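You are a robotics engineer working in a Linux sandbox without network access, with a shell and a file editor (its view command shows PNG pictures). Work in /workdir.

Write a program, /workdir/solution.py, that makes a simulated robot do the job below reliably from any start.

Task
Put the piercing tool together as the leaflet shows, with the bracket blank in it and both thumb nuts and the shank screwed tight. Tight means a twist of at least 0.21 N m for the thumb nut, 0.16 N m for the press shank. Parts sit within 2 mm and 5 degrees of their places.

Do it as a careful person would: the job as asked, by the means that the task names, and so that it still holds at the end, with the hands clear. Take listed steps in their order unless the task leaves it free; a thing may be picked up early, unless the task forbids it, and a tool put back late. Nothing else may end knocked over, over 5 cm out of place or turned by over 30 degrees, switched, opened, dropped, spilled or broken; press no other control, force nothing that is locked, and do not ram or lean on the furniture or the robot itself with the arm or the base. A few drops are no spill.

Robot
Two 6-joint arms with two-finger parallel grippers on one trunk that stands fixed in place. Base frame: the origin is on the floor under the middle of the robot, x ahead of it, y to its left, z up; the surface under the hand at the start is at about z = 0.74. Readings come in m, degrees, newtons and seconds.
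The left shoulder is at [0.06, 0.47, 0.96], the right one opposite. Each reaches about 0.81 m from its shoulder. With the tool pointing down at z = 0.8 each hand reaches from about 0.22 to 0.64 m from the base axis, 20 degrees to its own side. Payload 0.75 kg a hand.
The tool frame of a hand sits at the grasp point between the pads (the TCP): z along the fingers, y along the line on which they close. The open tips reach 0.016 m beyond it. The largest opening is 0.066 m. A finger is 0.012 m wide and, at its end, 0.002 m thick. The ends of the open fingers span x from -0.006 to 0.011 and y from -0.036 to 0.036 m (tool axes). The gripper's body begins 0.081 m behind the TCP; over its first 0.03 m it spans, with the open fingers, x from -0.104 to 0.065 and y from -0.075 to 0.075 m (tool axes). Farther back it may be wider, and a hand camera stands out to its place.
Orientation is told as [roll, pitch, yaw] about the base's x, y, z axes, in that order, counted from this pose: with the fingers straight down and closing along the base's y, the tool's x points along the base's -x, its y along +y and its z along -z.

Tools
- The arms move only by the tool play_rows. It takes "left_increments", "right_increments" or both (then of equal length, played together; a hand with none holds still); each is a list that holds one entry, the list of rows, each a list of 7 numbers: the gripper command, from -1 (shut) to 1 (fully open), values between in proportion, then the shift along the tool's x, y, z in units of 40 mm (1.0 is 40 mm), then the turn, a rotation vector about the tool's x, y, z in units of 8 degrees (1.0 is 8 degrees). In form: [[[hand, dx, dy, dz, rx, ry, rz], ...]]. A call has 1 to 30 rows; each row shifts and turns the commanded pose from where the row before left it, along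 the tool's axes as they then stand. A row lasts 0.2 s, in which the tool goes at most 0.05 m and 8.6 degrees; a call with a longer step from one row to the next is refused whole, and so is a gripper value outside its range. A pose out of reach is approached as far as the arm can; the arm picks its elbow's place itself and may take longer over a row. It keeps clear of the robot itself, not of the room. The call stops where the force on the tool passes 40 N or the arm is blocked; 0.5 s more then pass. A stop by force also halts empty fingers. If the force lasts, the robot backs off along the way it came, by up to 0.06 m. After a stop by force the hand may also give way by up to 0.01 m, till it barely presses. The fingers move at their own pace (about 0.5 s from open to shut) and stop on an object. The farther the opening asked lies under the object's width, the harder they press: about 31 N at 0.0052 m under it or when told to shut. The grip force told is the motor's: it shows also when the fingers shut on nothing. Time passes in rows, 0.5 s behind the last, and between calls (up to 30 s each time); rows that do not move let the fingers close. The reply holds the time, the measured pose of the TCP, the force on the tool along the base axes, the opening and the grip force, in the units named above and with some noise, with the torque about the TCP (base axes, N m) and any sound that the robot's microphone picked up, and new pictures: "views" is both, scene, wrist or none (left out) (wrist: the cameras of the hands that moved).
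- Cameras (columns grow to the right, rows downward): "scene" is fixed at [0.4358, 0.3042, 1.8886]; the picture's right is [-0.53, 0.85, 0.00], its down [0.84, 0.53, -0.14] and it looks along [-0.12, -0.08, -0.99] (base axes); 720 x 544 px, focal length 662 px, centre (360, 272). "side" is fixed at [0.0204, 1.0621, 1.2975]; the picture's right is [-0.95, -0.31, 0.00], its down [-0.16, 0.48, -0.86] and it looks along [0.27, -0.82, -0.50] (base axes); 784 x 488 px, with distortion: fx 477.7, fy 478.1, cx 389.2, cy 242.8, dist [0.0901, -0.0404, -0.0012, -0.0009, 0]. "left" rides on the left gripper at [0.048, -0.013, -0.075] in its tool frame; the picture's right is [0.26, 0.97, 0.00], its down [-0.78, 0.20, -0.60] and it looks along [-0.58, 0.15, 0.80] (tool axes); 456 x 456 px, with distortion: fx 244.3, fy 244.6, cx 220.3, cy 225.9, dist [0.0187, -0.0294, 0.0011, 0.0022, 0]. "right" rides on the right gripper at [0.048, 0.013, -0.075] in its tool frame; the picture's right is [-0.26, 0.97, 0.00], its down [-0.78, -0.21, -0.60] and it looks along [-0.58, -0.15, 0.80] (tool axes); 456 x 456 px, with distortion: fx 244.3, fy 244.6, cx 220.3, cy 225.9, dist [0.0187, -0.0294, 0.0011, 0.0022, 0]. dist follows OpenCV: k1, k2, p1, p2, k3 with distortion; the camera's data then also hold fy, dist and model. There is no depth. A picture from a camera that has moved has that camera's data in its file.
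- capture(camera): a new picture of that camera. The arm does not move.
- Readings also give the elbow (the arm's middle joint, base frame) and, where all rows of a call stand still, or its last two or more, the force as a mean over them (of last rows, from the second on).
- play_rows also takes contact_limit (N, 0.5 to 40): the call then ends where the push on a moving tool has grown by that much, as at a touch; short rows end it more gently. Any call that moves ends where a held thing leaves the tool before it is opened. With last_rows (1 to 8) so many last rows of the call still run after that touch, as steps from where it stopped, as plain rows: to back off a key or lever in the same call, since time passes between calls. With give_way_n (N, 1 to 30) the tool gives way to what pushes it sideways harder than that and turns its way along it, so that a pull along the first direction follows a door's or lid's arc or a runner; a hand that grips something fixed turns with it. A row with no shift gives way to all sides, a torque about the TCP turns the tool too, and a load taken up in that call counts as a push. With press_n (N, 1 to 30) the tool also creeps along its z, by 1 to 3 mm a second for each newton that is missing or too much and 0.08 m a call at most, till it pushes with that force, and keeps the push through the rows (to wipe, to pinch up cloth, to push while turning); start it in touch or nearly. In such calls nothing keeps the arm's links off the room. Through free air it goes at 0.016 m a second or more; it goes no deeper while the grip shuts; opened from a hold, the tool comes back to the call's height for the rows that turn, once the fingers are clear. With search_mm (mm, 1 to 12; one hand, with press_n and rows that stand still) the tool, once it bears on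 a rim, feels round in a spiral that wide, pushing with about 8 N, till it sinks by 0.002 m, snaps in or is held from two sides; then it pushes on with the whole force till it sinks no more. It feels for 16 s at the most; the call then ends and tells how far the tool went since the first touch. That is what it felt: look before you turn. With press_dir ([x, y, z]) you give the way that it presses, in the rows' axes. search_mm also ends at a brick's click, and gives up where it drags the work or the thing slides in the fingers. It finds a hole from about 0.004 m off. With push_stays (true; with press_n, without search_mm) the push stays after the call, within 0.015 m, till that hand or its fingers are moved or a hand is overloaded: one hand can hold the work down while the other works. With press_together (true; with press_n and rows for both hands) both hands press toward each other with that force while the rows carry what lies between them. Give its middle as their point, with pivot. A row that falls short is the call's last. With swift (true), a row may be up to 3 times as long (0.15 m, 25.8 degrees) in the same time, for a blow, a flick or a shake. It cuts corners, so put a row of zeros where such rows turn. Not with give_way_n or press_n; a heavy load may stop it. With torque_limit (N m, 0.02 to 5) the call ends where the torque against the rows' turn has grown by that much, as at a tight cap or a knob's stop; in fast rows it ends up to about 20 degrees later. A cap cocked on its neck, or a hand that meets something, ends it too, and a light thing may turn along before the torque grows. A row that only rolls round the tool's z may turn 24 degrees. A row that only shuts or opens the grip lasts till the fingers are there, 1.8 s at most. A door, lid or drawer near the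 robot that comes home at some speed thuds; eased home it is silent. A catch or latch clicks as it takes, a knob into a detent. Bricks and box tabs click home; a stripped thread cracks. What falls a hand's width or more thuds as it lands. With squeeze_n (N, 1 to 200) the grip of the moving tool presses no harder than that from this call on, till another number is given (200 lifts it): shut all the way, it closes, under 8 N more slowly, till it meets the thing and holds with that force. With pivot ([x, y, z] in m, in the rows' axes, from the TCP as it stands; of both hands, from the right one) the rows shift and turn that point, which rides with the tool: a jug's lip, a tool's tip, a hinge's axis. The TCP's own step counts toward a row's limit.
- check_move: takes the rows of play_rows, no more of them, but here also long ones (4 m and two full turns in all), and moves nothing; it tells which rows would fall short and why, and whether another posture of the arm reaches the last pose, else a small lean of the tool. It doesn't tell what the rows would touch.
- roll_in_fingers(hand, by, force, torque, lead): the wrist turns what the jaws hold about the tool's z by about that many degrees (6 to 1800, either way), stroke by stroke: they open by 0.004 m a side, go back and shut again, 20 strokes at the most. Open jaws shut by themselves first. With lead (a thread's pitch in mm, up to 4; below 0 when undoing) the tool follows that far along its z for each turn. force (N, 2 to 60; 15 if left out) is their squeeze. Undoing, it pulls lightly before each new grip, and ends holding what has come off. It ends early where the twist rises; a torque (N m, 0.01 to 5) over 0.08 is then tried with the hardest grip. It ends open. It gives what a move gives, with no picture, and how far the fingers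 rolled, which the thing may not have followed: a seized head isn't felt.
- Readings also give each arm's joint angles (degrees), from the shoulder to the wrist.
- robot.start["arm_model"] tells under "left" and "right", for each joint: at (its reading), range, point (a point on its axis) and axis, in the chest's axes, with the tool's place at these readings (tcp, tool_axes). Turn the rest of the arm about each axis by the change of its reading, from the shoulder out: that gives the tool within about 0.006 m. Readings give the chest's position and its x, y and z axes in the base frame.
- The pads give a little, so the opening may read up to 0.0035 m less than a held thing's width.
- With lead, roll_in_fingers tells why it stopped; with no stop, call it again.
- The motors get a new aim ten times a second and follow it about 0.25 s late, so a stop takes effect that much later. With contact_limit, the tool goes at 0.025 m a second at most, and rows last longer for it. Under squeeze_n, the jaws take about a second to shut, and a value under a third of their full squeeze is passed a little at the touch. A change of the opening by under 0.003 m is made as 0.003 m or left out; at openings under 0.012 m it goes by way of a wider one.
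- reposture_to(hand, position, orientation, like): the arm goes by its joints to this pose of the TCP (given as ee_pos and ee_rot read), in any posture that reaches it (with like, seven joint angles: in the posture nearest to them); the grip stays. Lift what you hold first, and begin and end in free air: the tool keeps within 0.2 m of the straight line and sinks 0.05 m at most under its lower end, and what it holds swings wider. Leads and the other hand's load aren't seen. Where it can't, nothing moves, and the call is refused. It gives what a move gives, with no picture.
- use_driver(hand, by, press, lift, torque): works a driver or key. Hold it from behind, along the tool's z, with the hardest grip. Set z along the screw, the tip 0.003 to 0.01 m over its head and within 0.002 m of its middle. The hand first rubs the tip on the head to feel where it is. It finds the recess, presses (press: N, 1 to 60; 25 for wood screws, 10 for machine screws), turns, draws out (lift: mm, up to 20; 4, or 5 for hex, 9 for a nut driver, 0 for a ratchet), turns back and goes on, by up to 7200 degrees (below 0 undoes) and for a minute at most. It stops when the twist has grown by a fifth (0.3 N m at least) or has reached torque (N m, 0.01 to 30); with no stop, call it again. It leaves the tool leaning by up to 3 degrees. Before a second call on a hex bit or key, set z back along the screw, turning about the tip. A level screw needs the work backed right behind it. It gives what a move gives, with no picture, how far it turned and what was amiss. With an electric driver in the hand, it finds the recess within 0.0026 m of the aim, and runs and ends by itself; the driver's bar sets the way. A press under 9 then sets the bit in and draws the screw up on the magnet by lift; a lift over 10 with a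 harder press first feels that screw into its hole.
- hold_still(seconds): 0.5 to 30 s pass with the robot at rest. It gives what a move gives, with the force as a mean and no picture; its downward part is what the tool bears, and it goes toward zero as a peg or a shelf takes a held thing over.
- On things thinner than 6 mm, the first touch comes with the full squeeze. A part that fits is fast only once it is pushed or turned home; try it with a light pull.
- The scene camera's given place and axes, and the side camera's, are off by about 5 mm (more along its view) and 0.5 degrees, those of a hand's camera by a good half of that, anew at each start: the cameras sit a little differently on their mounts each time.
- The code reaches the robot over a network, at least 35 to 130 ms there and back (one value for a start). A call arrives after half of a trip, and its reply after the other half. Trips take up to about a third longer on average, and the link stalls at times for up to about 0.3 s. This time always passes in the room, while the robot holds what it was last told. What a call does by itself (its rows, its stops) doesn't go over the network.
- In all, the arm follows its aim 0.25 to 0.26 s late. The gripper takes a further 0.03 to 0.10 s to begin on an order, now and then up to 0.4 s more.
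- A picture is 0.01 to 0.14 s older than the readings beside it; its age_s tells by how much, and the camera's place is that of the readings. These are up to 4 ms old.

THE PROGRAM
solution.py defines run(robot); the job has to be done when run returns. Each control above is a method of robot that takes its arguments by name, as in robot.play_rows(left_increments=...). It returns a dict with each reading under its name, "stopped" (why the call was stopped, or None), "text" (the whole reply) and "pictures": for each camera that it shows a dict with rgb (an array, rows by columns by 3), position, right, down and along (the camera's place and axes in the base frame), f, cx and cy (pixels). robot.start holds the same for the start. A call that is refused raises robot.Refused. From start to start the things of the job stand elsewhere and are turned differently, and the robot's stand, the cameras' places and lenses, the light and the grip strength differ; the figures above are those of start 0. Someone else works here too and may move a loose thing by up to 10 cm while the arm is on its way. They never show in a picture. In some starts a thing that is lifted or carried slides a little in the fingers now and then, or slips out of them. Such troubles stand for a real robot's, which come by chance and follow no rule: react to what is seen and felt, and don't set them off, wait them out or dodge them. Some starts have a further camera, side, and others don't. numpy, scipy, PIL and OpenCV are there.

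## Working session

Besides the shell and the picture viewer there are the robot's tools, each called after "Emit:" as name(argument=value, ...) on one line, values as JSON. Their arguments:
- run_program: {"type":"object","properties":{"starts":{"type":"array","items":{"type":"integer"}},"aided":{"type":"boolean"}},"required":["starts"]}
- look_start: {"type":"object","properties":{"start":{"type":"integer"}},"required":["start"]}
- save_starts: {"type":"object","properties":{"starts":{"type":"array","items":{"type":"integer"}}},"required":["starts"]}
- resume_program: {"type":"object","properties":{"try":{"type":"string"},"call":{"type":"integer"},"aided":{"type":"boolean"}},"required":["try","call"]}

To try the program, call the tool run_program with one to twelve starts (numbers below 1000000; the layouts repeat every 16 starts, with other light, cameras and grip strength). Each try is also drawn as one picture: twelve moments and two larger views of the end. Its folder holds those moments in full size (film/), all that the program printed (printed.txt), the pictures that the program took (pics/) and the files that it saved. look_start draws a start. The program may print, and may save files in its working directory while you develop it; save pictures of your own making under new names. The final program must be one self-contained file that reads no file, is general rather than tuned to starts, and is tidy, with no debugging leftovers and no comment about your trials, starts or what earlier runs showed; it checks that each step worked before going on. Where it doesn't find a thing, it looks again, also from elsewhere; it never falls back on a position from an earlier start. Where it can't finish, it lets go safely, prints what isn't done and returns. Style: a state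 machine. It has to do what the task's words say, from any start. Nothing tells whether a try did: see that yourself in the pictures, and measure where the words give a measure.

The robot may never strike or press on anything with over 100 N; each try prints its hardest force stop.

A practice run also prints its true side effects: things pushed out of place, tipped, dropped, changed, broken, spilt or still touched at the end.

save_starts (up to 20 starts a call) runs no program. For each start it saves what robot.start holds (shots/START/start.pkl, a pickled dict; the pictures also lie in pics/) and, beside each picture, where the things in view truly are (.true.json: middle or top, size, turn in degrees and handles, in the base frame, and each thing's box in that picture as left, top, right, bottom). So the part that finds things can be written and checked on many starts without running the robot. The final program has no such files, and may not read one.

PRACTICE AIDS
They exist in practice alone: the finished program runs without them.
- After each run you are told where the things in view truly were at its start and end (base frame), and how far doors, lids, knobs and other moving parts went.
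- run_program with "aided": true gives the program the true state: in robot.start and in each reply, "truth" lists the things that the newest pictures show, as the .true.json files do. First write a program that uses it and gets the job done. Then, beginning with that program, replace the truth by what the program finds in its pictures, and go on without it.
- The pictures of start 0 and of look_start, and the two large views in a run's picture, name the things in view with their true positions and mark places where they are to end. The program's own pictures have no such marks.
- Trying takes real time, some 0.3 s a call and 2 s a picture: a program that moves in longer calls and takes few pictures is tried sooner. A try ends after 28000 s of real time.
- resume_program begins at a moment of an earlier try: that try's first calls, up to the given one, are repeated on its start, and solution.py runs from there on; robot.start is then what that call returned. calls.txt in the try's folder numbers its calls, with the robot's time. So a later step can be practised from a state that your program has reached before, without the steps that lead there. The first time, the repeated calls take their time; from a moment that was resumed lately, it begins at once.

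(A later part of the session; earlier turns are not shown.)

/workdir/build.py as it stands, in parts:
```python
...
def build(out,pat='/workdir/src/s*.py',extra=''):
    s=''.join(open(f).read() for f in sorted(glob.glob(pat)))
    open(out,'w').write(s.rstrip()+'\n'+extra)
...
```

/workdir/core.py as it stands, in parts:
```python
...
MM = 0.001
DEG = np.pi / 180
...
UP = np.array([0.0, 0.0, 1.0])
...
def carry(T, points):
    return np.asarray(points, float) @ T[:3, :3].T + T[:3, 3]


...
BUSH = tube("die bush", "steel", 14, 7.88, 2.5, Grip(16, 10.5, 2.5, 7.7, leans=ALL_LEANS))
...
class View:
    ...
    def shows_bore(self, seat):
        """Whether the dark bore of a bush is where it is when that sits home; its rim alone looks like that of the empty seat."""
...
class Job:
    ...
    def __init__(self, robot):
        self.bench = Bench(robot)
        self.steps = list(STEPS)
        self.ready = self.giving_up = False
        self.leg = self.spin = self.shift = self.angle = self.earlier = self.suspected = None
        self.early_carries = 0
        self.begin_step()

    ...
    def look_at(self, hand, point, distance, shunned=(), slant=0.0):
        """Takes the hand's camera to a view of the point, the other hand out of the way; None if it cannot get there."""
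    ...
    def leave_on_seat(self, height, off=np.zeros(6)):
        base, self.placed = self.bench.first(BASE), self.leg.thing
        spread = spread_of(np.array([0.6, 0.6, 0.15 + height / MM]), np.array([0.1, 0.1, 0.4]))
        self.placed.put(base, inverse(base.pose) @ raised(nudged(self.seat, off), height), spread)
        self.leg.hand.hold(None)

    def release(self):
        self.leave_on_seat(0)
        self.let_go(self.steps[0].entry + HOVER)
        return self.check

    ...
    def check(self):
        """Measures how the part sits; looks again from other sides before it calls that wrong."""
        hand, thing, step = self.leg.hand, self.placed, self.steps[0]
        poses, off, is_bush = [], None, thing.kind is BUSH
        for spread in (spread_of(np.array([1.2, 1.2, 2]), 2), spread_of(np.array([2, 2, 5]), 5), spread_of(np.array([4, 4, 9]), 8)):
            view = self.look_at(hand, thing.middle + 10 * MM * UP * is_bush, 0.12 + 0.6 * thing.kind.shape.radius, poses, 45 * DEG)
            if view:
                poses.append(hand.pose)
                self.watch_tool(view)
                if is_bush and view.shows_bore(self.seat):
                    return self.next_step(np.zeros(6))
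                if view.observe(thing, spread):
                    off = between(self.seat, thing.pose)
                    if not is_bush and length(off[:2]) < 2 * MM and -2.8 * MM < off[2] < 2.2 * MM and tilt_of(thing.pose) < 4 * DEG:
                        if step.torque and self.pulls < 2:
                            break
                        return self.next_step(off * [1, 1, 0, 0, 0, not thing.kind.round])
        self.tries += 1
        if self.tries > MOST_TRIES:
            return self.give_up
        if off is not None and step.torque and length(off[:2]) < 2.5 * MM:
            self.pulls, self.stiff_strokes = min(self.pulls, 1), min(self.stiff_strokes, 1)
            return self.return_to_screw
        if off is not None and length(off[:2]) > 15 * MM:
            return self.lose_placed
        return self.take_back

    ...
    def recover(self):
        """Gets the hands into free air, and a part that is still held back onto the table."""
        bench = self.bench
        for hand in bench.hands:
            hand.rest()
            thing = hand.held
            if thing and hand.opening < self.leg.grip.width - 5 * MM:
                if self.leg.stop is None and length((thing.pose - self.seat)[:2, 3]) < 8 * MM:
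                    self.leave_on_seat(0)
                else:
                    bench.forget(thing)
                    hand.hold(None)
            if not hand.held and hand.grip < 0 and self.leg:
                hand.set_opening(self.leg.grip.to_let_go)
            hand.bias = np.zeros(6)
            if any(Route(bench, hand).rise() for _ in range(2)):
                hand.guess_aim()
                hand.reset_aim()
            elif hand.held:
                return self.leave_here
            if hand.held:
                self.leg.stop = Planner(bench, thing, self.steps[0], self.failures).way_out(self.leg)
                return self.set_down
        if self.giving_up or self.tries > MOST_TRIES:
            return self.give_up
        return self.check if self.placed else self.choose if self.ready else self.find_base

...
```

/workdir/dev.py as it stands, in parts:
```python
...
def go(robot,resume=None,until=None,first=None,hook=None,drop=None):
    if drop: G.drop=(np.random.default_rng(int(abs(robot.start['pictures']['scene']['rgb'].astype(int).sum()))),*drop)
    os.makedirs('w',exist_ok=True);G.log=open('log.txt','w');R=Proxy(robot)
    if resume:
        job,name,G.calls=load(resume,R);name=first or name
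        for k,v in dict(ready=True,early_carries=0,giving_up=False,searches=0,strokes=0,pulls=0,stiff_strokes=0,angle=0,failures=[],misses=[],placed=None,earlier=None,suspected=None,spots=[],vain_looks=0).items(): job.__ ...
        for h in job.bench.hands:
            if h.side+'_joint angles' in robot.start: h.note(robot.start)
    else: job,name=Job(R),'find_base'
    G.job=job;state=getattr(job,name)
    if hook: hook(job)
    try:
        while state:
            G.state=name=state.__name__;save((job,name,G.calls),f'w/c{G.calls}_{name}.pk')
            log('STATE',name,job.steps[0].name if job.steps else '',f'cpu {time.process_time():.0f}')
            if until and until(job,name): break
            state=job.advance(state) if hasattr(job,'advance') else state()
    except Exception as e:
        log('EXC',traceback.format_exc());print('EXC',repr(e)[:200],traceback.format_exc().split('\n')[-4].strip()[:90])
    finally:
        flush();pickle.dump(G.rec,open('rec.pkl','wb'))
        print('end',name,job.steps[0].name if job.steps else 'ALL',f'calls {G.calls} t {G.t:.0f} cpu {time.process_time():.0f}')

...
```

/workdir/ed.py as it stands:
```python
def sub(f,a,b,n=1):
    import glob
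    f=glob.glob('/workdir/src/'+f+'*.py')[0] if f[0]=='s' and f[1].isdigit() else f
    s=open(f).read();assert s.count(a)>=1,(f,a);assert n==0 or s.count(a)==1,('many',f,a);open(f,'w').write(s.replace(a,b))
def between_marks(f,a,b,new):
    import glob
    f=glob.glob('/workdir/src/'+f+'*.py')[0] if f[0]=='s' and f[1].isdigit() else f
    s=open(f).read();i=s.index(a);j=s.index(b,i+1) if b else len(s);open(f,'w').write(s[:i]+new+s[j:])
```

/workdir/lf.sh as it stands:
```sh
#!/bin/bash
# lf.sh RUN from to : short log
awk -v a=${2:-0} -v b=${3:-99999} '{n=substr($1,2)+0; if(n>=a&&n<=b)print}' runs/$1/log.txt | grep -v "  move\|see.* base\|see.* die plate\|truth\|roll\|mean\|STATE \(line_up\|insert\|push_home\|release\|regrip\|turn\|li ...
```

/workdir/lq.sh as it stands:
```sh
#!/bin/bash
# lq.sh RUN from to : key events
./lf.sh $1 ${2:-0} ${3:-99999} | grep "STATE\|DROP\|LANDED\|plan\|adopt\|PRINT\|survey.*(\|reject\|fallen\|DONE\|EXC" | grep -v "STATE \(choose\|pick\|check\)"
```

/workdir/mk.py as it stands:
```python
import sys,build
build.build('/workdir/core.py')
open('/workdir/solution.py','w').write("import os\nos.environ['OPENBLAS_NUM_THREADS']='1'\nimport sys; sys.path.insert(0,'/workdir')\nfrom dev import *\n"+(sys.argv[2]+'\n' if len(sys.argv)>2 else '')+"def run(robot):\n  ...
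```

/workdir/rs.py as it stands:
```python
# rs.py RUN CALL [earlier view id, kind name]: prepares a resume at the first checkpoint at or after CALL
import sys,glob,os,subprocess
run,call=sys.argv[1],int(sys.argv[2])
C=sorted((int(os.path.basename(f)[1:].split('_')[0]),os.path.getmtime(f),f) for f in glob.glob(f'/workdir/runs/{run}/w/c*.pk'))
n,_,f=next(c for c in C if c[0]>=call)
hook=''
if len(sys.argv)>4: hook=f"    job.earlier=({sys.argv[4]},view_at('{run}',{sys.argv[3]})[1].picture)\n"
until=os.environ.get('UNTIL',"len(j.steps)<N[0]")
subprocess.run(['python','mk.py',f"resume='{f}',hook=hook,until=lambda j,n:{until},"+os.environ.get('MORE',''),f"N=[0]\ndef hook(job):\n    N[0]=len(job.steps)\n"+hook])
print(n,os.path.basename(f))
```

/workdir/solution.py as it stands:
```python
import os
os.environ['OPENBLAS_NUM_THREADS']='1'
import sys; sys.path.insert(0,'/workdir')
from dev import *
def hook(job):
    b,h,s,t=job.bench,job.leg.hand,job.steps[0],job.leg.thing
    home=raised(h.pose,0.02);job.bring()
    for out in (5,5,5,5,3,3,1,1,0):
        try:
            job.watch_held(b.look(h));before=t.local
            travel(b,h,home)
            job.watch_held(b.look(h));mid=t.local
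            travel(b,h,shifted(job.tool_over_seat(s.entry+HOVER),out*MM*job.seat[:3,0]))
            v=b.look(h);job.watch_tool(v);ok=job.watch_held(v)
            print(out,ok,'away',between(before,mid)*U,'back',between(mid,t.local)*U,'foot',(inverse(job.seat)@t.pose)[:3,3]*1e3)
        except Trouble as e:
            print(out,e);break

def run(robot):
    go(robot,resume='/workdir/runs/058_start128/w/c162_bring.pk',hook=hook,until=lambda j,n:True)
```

```bash
cd /workdir; python - <<'E'
from ed import *
sub('s80','''        self.ready = self.giving_up = False
''','''        self.ready = self.giving_up = self.fell = False
''')
sub('s80','''    def release(self):
        self.leave_on_seat(0)
''','''    def release(self):
        self.fell = False
        self.leave_on_seat(0)
''')
sub('s80','''< 8 * MM:
                    self.leave_on_seat(0)
''','''< 8 * MM:
                    self.fell = True
                    self.leave_on_seat(0)
''')
sub('s80','''        poses, off, is_bush = [], None, thing.kind is BUSH
''','''        poses, off, bores, is_bush = [], None, 0, thing.kind is BUSH
''')
sub('s80','''            view = self.look_at(hand, thing.middle + 10 * MM * UP * is_bush, 0.12 + 0.6 * thing.kind.shape.radius, poses, 45 * DEG)
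''','''            point = carry(self.seat, 17 * MM * UP) if is_bush else thing.middle
            view = self.look_at(hand, point, 0.12 + 0.6 * thing.kind.shape.radius, poses, 45 * DEG)
''')
sub('s80','''                if is_bush and view.shows_bore(self.seat):
                    return''','''                bores += is_bush and view.shows_bore(self.seat)
                if bores > self.fell:  # from one side, a bush that fell in askew may show its bore in the right place
                    return''')
sub('dev.py',"dict(ready=True,","dict(ready=True,fell=False,")
E
UNTIL="len(j.steps)<13" python rs.py 058_start128 163
```

```text
163 c163_recover.pk
```

Emit:
resume_program(try="058_start128", call=163)

```text
start 128: the program ran to its end; ended at 629 s after 166 calls; force stops 0; side effects: none; picture: runs/061_start128/film.png
truly, at the start (base frame, m): die plate middle [0.278, 0.358, 0.759], turned -97.0 degrees; bracket blank middle [0.284, 0.63, 0.75], turned 57.0 degrees; punch plate middle [0.507, 0.517, 0.745], turned 135.0 degrees; top plate middle [0.487, -0.025, 0.753], turned 98.0 degrees; die bush middle [0.469, 0.119, 0.747], turned 13.0 degrees; brass spacer middle [0.205, 0.263, 0.75], turned -64.0 degrees; die spring middle [0.226, 0.194, 0.759], turned -12.0 degrees; piercing punch middle [0.392, -0.214, 0.745], turned -134.0 degrees; die bush middle [0.378, 0.321, 0.747], turned 148.0 degrees; brass spacer middle [0.458, 0.281, 0.75], turned 44.0 degrees; die spring middle [0.215, 0.401, 0.759], turned -71.0 degrees; piercing punch middle [0.327, -0.165, 0.745], turned 175.0 degrees; thumb nut middle [0.301, -0.044, 0.747], turned 138.0 degrees; thumb nut middle [0.294, -0.249, 0.747], turned -115.0 degrees; press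 shank middle [0.284, 0.074, 0.753], turned 13.0 degrees; leaflet middle [0.613, 0.202, 0.883], turned -89.0 degrees
truly, at the end (base frame, m): die plate middle [0.385, 0.155, 0.777], turned 90.0 degrees; bracket blank middle [0.284, 0.63, 0.75], turned 57.0 degrees; punch plate middle [0.507, 0.517, 0.745], turned 135.0 degrees; top plate middle [0.487, -0.025, 0.753], turned 98.0 degrees; die bush middle [0.386, 0.196, 0.765], turned -109.0 degrees; brass spacer middle [0.205, 0.263, 0.75], turned -64.0 degrees; die spring middle [0.226, 0.194, 0.759], turned -12.0 degrees; piercing punch middle [0.392, -0.214, 0.745], turned -134.0 degrees; die bush middle [0.385, 0.113, 0.765], turned 101.0 degrees; brass spacer middle [0.458, 0.281, 0.75], turned 44.0 degrees; die spring middle [0.215, 0.401, 0.759], turned -71.0 degrees; piercing punch middle [0.327, -0.165, 0.745], turned 175.0 degrees; thumb nut middle [0.301, -0.044, 0.747], turned 138.0 degrees; thumb nut middle [0.294, -0.249, 0.747], turned -115.0 degrees; press shank middle [0.284, 0.074, 0.753], turned 13.0 degrees; leaflet middle [0.613, 0.202, 0.883], turned -89.0 degrees
end choose bracket blank calls 329 t 629 cpu 27
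```

```bash
cd /workdir; ./lf.sh 061_start128 | head -70
```

```text
[163] STATE recover die bush on the right
[166] STATE set_down die bush on the right
[168] see168 die bush True 0.83 n173 d0.9 [ 0.8 0.1 0.4 -0.6 -0.7 -0. ]
[173] grip l 23.0 -> 22.7 0.1 
[175] STATE choose die bush on the right
[179] grip l 66.0 -> 66.1 0.0 
[180] survey180 0.2s + - 
[180] plan die bush/(305,152,-88) left SKEW lean -50 cost 15.3 stop (0, array([281., 174., 0.]))
[180] plan die bush(479,130) left lean 3 cost 2.5 stop None
[180] STATE pick die bush on the right
[183] see183 die bush True 0.90 n184 d0.8 [-0. 0. -0. 0.4 0.1 -0. ]
[183] see183 top plate True 0.69 n362 d0.8 [-0.3 -0.1 -0.3 0. 0. -0.1]
[184] grip l 25.0 -> 25.4 0.1 
[189] see189 die bush True 0.84 n265 d1.6 [ 0.2 0.2 0.1 0.7 -0.3 -0. ]
[192] grip l 0.0 -> 14.6 29.1 
[194] see194 die bush True 0.80 n164 d0.5 [-0.2 0.1 0.1 0.4 -0.4 0. ]
[196] see196 die bush True 0.78 n164 d0.5 [ 0.1 0.1 -0. -0.3 0.2 -0. ]
[200] see200 die bush True 0.84 n141 d0.3 [ 0.2 0.1 -0.5 -0. 0.1 -0. ]
[204] see204 die bush True 0.79 n131 d0.2 [ 0.2 -0. 0.1 0.1 1.5 0. ]
[205] grip l 23.0 -> 22.9 0.5 
[207] STATE check die bush on the right
[209] DONE die bush on the right tries 6 misses 0 strokes 0 [-0. 0. -0.] tilt 0.1
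[209] STATE choose die bush on the left
[213] grip l 66.0 -> 66.1 0.1 
[214] survey214 0.2s + - 
[214] plan die bush/(305,152,-88) left SKEW lean -50 cost 15.2 stop (0, array([281., 174., 0.]))
[214] STATE pick die bush on the left
[217] see217 die bush True 0.51 n163 d2.4 JUMP [-9.5 -0.1 -0.1 0.2 -0. -1. ]
[217] see217 press shank True 0.70 n436 d3.8 [-0.2 0.7 1. -0.1 0.3 0.1]
[217] see217 die spring True 0.84 n428 d3.6 [-0.1 0.1 -1.2 0.7 0.4 -0. ]
[218] grip l 28.0 -> 28.1 0.0 
[223] see223 die bush False 0.49 n245 d3.6 [-0.5 -2.2 1.2 -0.6 -0. -0.1]
[223] STATE let_be die bush on the left
[224] STATE choose die bush on the left
[228] grip l 66.0 -> 66.1 0.1 
[229] survey229 0.2s + - 
[229] plan die bush/(295,152,-89) left lean 44 cost 11.8 stop (0, array([303., 262., 0.]))
[229] STATE pick die bush on the left
[232] see232 die bush True 0.87 n194 d3.5 [ 0.1 -0.1 1.2 -0.1 0.7 0. ]
[232] see232 die spring True 0.88 n129 d2.6 [-0.5 0.8 0.8 -0.3 0.2 -0. ]
[232] STATE choose die bush on the left
[236] survey236 0.2s + - 
[236] plan die bush/(295,152,-178) left lean 90 cost 18.5 stop (1, array([435., 328., 90.]))
[236] STATE pick die bush on the left
[239] see239 die bush True 0.74 n175 d0.6 [ 0.1 0.7 -0.2 0. -0.2 0.2]
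[239] see239 press shank True 0.77 n519 d3.7 [ 0.1 0.3 0.9 0. -0.3 -0.2]
[239] see239 die spring True 0.79 n523 d4.1 [ 0.4 -1.2 -0.2 0.9 0.5 0. ]
[240] grip l 25.0 -> 24.8 0.1 
[245] see245 die bush True 0.53 n250 d1.9 [ 0.6 0.2 -0.8 -0. 0.4 0.5]
[248] grip l 0.0 -> 14.8 29.1 
[250] see250 die bush True 0.86 n142 d1.7 [-1.4 0.3 2. 0.1 1.2 1. ]
[250] STATE set_down die bush on the left
[252] see252 die bush True 0.89 n140 d0.8 [-0.6 0.1 1.2 0. 0.1 0.4]
[258] grip l 23.0 -> 22.7 0.1 
[260] STATE choose die bush on the left
[263] grip l 66.0 -> 66.1 0.1 
[264] survey264 0.2s + - 
[264] plan die bush/(435,328,90) left lean 44 cost 10.4 stop (0, array([435., 328., 0.]))
[264] STATE pick die bush on the left
[266] see266 die bush True 0.81 n263 d1.3 [-0. -0.1 0.1 0.5 0. 0. ]
[266] see266 brass spacer True 0.88 n244 d3.8 [-0.9 -1.2 0.1 0.1 -0.1 0. ]
[267] grip l 25.0 -> 25.0 0.1 
[273] see273 die bush True 0.82 n246 d1.0 [-0.4 0.2 0.3 0.3 0. 0.1]
[274] grip l 0.0 -> 14.2 28.7 
[276] see276 die bush True 0.83 n160 d0.2 [-0.2 0. 0.3 -0.1 0.4 -0.1]
[276] STATE set_down die bush on the left
[278] see278 die bush True 0.89 n157 d0.5 [-0.3 0.1 0.5 -0.3 -1.1 -0.3]
[283] grip l 23.0 -> 23.2 0.1 
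[285] STATE choose die bush on the left
[288] grip l 66.0 -> 66.1 0.1 
```

```bash
cd /workdir; python mk.py "resume='/workdir/runs/057_start128/w/c106_bring.pk',hook=hook,until=lambda j,n:len(j.steps)<13" "def hook(job):
    G.drop=(np.random.default_rng(int(time.time())),lambda j:1.0*(G.state=='bring'),0.93)
"
```

```text
(no output)
```

Emit:
resume_program(try="057_start128", call=106)

```text
start 128: the program ran to its end; ended at 623 s after 221 calls; force stops 0; side effects: none; picture: runs/062_start128/film.png
truly, at the start (base frame, m): die plate middle [0.278, 0.358, 0.759], turned -97.0 degrees; bracket blank middle [0.284, 0.63, 0.75], turned 57.0 degrees; punch plate middle [0.507, 0.517, 0.745], turned 135.0 degrees; top plate middle [0.487, -0.025, 0.753], turned 98.0 degrees; die bush middle [0.469, 0.119, 0.747], turned 13.0 degrees; brass spacer middle [0.205, 0.263, 0.75], turned -64.0 degrees; die spring middle [0.226, 0.194, 0.759], turned -12.0 degrees; piercing punch middle [0.392, -0.214, 0.745], turned -134.0 degrees; die bush middle [0.378, 0.321, 0.747], turned 148.0 degrees; brass spacer middle [0.458, 0.281, 0.75], turned 44.0 degrees; die spring middle [0.215, 0.401, 0.759], turned -71.0 degrees; piercing punch middle [0.327, -0.165, 0.745], turned 175.0 degrees; thumb nut middle [0.301, -0.044, 0.747], turned 138.0 degrees; thumb nut middle [0.294, -0.249, 0.747], turned -115.0 degrees; press shank middle [0.284, 0.074, 0.753], turned 13.0 degrees; leaflet middle [0.613, 0.202, 0.883], turned -89.0 degrees
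truly, at the end (base frame, m): die plate middle [0.385, 0.154, 0.777], turned 90.0 degrees; bracket blank middle [0.284, 0.63, 0.75], turned 57.0 degrees; punch plate middle [0.507, 0.517, 0.745], turned 135.0 degrees; top plate middle [0.487, -0.025, 0.753], turned 98.0 degrees; die bush middle [0.385, 0.114, 0.765], turned -18.0 degrees; brass spacer middle [0.205, 0.263, 0.75], turned -64.0 degrees; die spring middle [0.226, 0.194, 0.759], turned -12.0 degrees; piercing punch middle [0.392, -0.214, 0.745], turned -134.0 degrees; die bush middle [0.385, 0.196, 0.765], turned -48.0 degrees; brass spacer middle [0.458, 0.281, 0.75], turned 44.0 degrees; die spring middle [0.215, 0.401, 0.759], turned -71.0 degrees; piercing punch middle [0.327, -0.165, 0.745], turned 175.0 degrees; thumb nut middle [0.301, -0.044, 0.747], turned 138.0 degrees; thumb nut middle [0.294, -0.249, 0.747], turned -115.0 degrees; press shank middle [0.284, 0.074, 0.753], turned 13.0 degrees; leaflet middle [0.613, 0.202, 0.883], turned -89.0 degrees
[135] Trouble: stopped in row 27 (left hand): the held thing left the tool; 
end choose bracket blank calls 327 t 623 cpu 28
```

```bash
cd /workdir; ./lq.sh 062_start128 | head -60
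```

```text
[107] DROP die bush row 27/28 [53.5 -2.9 44.3]
[109] PRINT Trouble: dropped
[109] STATE recover die bush on the right
[121] STATE take_back die bush on the right
[134] STATE set_down die bush on the right
[135] PRINT Trouble: stopped in row 27 (left hand): the held thing left the tool; the commanded pose is now the measured one
[135] STATE recover die bush on the right
[146] fallen146 die bush 112 0.5s [42.3 83.8 10.5]t45 [42.4 84.8 8.8]t15 [42.4 84.8 8.8]t15
[146] STATE look_closely die bush on the right
[153] adopt [42.5 85.4 7. ]t0 odds 1.15 [86. 88.7 87.9]
[157] plan die bush(379,325) left lean 3 cost 2.5 stop None
[157] plan die bush~0 z7(473,118) left lean 3 cost 2.5 stop None
[185] DONE die bush on the right tries 5 misses 0 strokes 0 [0. 0. 0.] tilt 0.2
[190] plan die bush(379,325) left lean 3 cost 2.5 stop None
[204] DROP die bush row 25/27 [-38.8 -0.9 56.4]
[206] PRINT Trouble: dropped
[206] STATE recover die bush on the left
[220] STATE take_back die bush on the left
[231] STATE lose_placed die bush on the left
[235] fallen235 die bush 112 0.5s [300.2 192.8 9.9]t30 [300. 192.4 10.4]t45 [300.1 192.6 10.2]t60
[235] STATE look_closely die bush on the left
[242] adopt [300.8 192.5 7.6]t90 odds 1.15 [91.5 80.8 88.9]
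[246] plan die bush~90 z8(583,-139,22) right lean -100 cost 19.7 stop (1, array([ 545., -200., 165.]))
[258] STATE set_down die bush on the left
[272] plan die bush/(545,-200,165) right lean -50 cost 11.7 stop (0, array([347., -2., 0.]))
[284] STATE set_down die bush on the left
[298] plan die bush(348,-0) left lean 3 cost 2.5 stop None
[327] DONE die bush on the left tries 6 misses 0 strokes 0 [ 0. -0. -0.] tilt 0.1
```

```bash
cd /workdir; diff -r src src_bak_055; ./lf.sh 062_start128 107 146; ./lf.sh 062_start128 204 235; ls runs/062_start128/w/o1[0-3]*.jpg runs/062_start128/w/o2[0-3]*.jpg | xargs -n1 basename | tr '\n' ' '
```

```text
diff -r src/s45_arm.py src_bak_055/s45_arm.py
126,130d125
<     @property
<     def empty(self):
<         """Whether the fingers have come to the opening asked of them, with nothing between them."""
<         return self.opening < (self.grip + 1) / 2 * WIDEST + 1.5 * MM
< 
diff -r src/s80_job.py src_bak_055/s80_job.py
16c16
<         self.ready = self.giving_up = self.fell = False
---
>         self.ready = self.giving_up = False
317,318d316
<         if view.hand.empty:
<             raise Trouble("the " + thing.kind.name + " has left the fingers")
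464d461
<         self.fell = False
572c569
<         poses, off, bores, is_bush = [], None, 0, thing.kind is BUSH
---
>         poses, off, is_bush = [], None, thing.kind is BUSH
574,575c571
<             point = carry(self.seat, 17 * MM * UP) if is_bush else thing.middle
<             view = self.look_at(hand, point, 0.12 + 0.6 * thing.kind.shape.radius, poses, 45 * DEG)
---
>             view = self.look_at(hand, thing.middle + 10 * MM * UP * is_bush, 0.12 + 0.6 * thing.kind.shape.radius, poses, 45 * DEG)
579,580c575
<                 bores += is_bush and view.shows_bore(self.seat)
<                 if bores > self.fell:  # from one side, a bush that fell in askew may show its bore in the right place
---
>                 if is_bush and view.shows_bore(self.seat):
636d630
<                     self.fell = True
[107] DROP die bush row 27/28 [53.5 -2.9 44.3]
[109] grip l 0.0 -> 0.0 23.0 
[109] PRINT Trouble: dropped
[109] STATE recover die bush on the right
[111] grip l 23.0 -> 23.0 0.0 
[115] STATE check die bush on the right
[117] see117 die bush False 0.43 n124 d3.3 JUMP [ 1.5 -1.7 5.1 -0.3 2.7 0. ]
[119] see119 die bush False 0.45 n114 d1.2 [-1. -1.1 0.6 -4.1 -1.9 0. ]
[121] see121 die bush True 0.83 n125 d1.9 JUMP [ 2.3 -5.7 4. -8.2 -2.3 -0.1]
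[121] STATE take_back die bush on the right
[122] grip l 29.0 -> 29.0 0.1 
[129] grip l 8.0 -> 14.8 19.4 
[134] see134 die bush True 0.55 n165 d4.2 JUMP [ 3.2 -0.3 -6.9 -1. 28.4 0.9]
[134] STATE set_down die bush on the right
[135] reply play_rows ['stopped in row 27 (left hand): the held thing left the tool; the commanded pose is now the measured one']
[135] PRINT Trouble: stopped in row 27 (left hand): the held thing left the tool; the commanded pose is now the measured one
[135] STATE recover die bush on the right
[137] grip l 23.0 -> 23.0 0.0 
[141] STATE choose die bush on the right
[145] grip l 66.0 -> 65.5 0.0 
[146] fallen146 die bush 112 0.5s [42.3 83.8 10.5]t45 [42.4 84.8 8.8]t15 [42.4 84.8 8.8]t15
[146] STATE look_closely die bush on the right
[204] DROP die bush row 25/27 [-38.8 -0.9 56.4]
[206] grip l 0.0 -> 0.0 23.2 
[206] PRINT Trouble: dropped
[206] STATE recover die bush on the left
[208] grip l 23.0 -> 23.0 0.0 
[212] STATE check die bush on the left
[214] see214 die bush True 0.60 n98 d1.6 [-0.9 0. 0. 0.1 -0.3 0. ]
[217] see217 die bush True 0.78 n117 d2.3 JUMP [ 4.3 1.1 2.5 -1.1 1.8 0. ]
[220] see220 die bush True 0.66 n87 d1.2 [-2.6 -4.1 1.3 -1.1 1.5 0.9]
[220] STATE take_back die bush on the left
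[221] grip l 29.0 -> 29.0 0.1 
[228] grip l 8.0 -> 7.9 0.1 
[229] grip l 23.0 -> 23.0 0.1 
[231] STATE lose_placed die bush on the left
[231] STATE choose die bush on the left
[234] grip l 66.0 -> 65.7 0.1 
[235] fallen235 die bush 112 0.5s [300.2 192.8 9.9]t30 [300. 192.4 10.4]t45 [300.1 192.6 10.2]t60
[235] STATE look_closely die bush on the left
o117.jpg o119.jpg o121.jpg o124.jpg o134.jpg o203.jpg o214.jpg o217.jpg o220.jpg o223.jpg o235.jpg o238.jpg 
```

```bash
cd /workdir; python mk.py "resume='/workdir/runs/057_start128/w/c106_bring.pk',hook=hook,until=lambda j,n:len(j.steps)<13" "def hook(job):
    G.drop=(np.random.default_rng(int.from_bytes(os.urandom(4),'big')),lambda j:1.0*(G.state=='bring'),0.965)
"
```

```text
(no output)
```

Emit:
resume_program(try="057_start128", call=106)

```text
start 128: the program ran to its end; ended at 491 s after 170 calls; force stops 0; side effects: none; picture: runs/063_start128/film.png
truly, at the start (base frame, m): die plate middle [0.278, 0.358, 0.759], turned -97.0 degrees; bracket blank middle [0.284, 0.63, 0.75], turned 57.0 degrees; punch plate middle [0.507, 0.517, 0.745], turned 135.0 degrees; top plate middle [0.487, -0.025, 0.753], turned 98.0 degrees; die bush middle [0.469, 0.119, 0.747], turned 13.0 degrees; brass spacer middle [0.205, 0.263, 0.75], turned -64.0 degrees; die spring middle [0.226, 0.194, 0.759], turned -12.0 degrees; piercing punch middle [0.392, -0.214, 0.745], turned -134.0 degrees; die bush middle [0.378, 0.321, 0.747], turned 148.0 degrees; brass spacer middle [0.458, 0.281, 0.75], turned 44.0 degrees; die spring middle [0.215, 0.401, 0.759], turned -71.0 degrees; piercing punch middle [0.327, -0.165, 0.745], turned 175.0 degrees; thumb nut middle [0.301, -0.044, 0.747], turned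 138.0 degrees; thumb nut middle [0.294, -0.249, 0.747], turned -115.0 degrees; press shank middle [0.284, 0.074, 0.753], turned 13.0 degrees; leaflet middle [0.613, 0.202, 0.883], turned -89.0 degrees
truly, at the end (base frame, m): die plate middle [0.385, 0.154, 0.777], turned 90.0 degrees; bracket blank middle [0.284, 0.63, 0.75], turned 57.0 degrees; punch plate middle [0.507, 0.517, 0.745], turned 135.0 degrees; top plate middle [0.487, -0.025, 0.753], turned 98.0 degrees; die bush middle [0.385, 0.113, 0.765], turned -174.0 degrees; brass spacer middle [0.205, 0.263, 0.75], turned -64.0 degrees; die spring middle [0.226, 0.194, 0.759], turned -12.0 degrees; piercing punch middle [0.392, -0.214, 0.745], turned -134.0 degrees; die bush middle [0.385, 0.196, 0.765], turned -135.0 degrees; brass spacer middle [0.458, 0.281, 0.75], turned 44.0 degrees; die spring middle [0.215, 0.401, 0.759], turned -71.0 degrees; piercing punch middle [0.327, -0.165, 0.745], turned 175.0 degrees; thumb nut middle [0.301, -0.044, 0.747], turned 138.0 degrees; thumb nut middle [0.294, -0.249, 0.747], turned -115.0 degrees; press shank middle [0.284, 0.074, 0.753], turned 13.0 degrees; leaflet middle [0.613, 0.202, 0.883], turned -89.0 degrees
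end choose bracket blank calls 276 t 491 cpu 14
```

```bash
cd /workdir; ./lq.sh $(ls runs | tail -1) | head -60
```

```text
[107] DROP die bush row 27/28 [53.5 -2.9 44.3]
[109] PRINT Trouble: dropped
[109] STATE recover die bush on the right
[121] STATE take_back die bush on the right
[134] STATE set_down die bush on the right
[149] plan die bush(480,128) left lean 3 cost 2.5 stop None
[149] plan die bush(379,325) left lean 3 cost 2.5 stop None
[179] DONE die bush on the right tries 4 misses 0 strokes 0 [-0. 0. 0.] tilt 0.2
[184] plan die bush(379,325) left lean 3 cost 2.5 stop None
[196] DROP die bush row 26/27 [-38.9 -0.7 44.6]
[198] PRINT Trouble: dropped
[198] STATE recover die bush on the left
[212] STATE take_back die bush on the left
[225] STATE set_down die bush on the left
[238] plan die bush(303,197) left lean 3 cost 2.5 stop None
[276] DONE die bush on the left tries 4 misses 1 strokes 0 [0. 0. 0.] tilt 0.1
```

```bash
cd /workdir; cp -r src src_bak_064; python -c "import build;build.build('/workdir/solution.py')"; python -m py_compile solution.py && wc -l solution.py; grep -n "open(\|pickle\|truth\|/workdir" solution.py | head; head -30 solution.py
```

```text
2942 solution.py
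2178:def way_into_the_open(bench, hand, thing):
2540:        way = way_into_the_open(bench, hand, thing)
"""Puts the piercing tool together as the leaflet shows, and screws the thumb nuts and the shank tight.

Things are found by fitting the edges of their shapes to the pictures. The same fits tell where the soft arms truly
are and how a part sits in the fingers. Job, at the end, is the state machine that takes the leaflet's steps in order:
it picks a part, turns it over on the table if need be, guides it onto its seat and checks how it sits.
"""
import functools

import cv2
import numpy as np
from scipy import linalg, ndimage
from scipy.spatial import ConvexHull
from scipy.spatial.transform import Rotation

MM = 0.001
DEG = np.pi / 180
TABLE = 0.74
UP = np.array([0.0, 0.0, 1.0])
TOOL_DOWN = np.diag([-1.0, 1.0, -1.0])


# ------------------------------------------------------------------ poses

def rot_x(a):
    c, s = np.cos(a), np.sin(a)
    return np.array([[1, 0, 0], [0, c, -s], [0, s, c]])


def rot_y(a):
    c, s = np.cos(a), np.sin(a)
```

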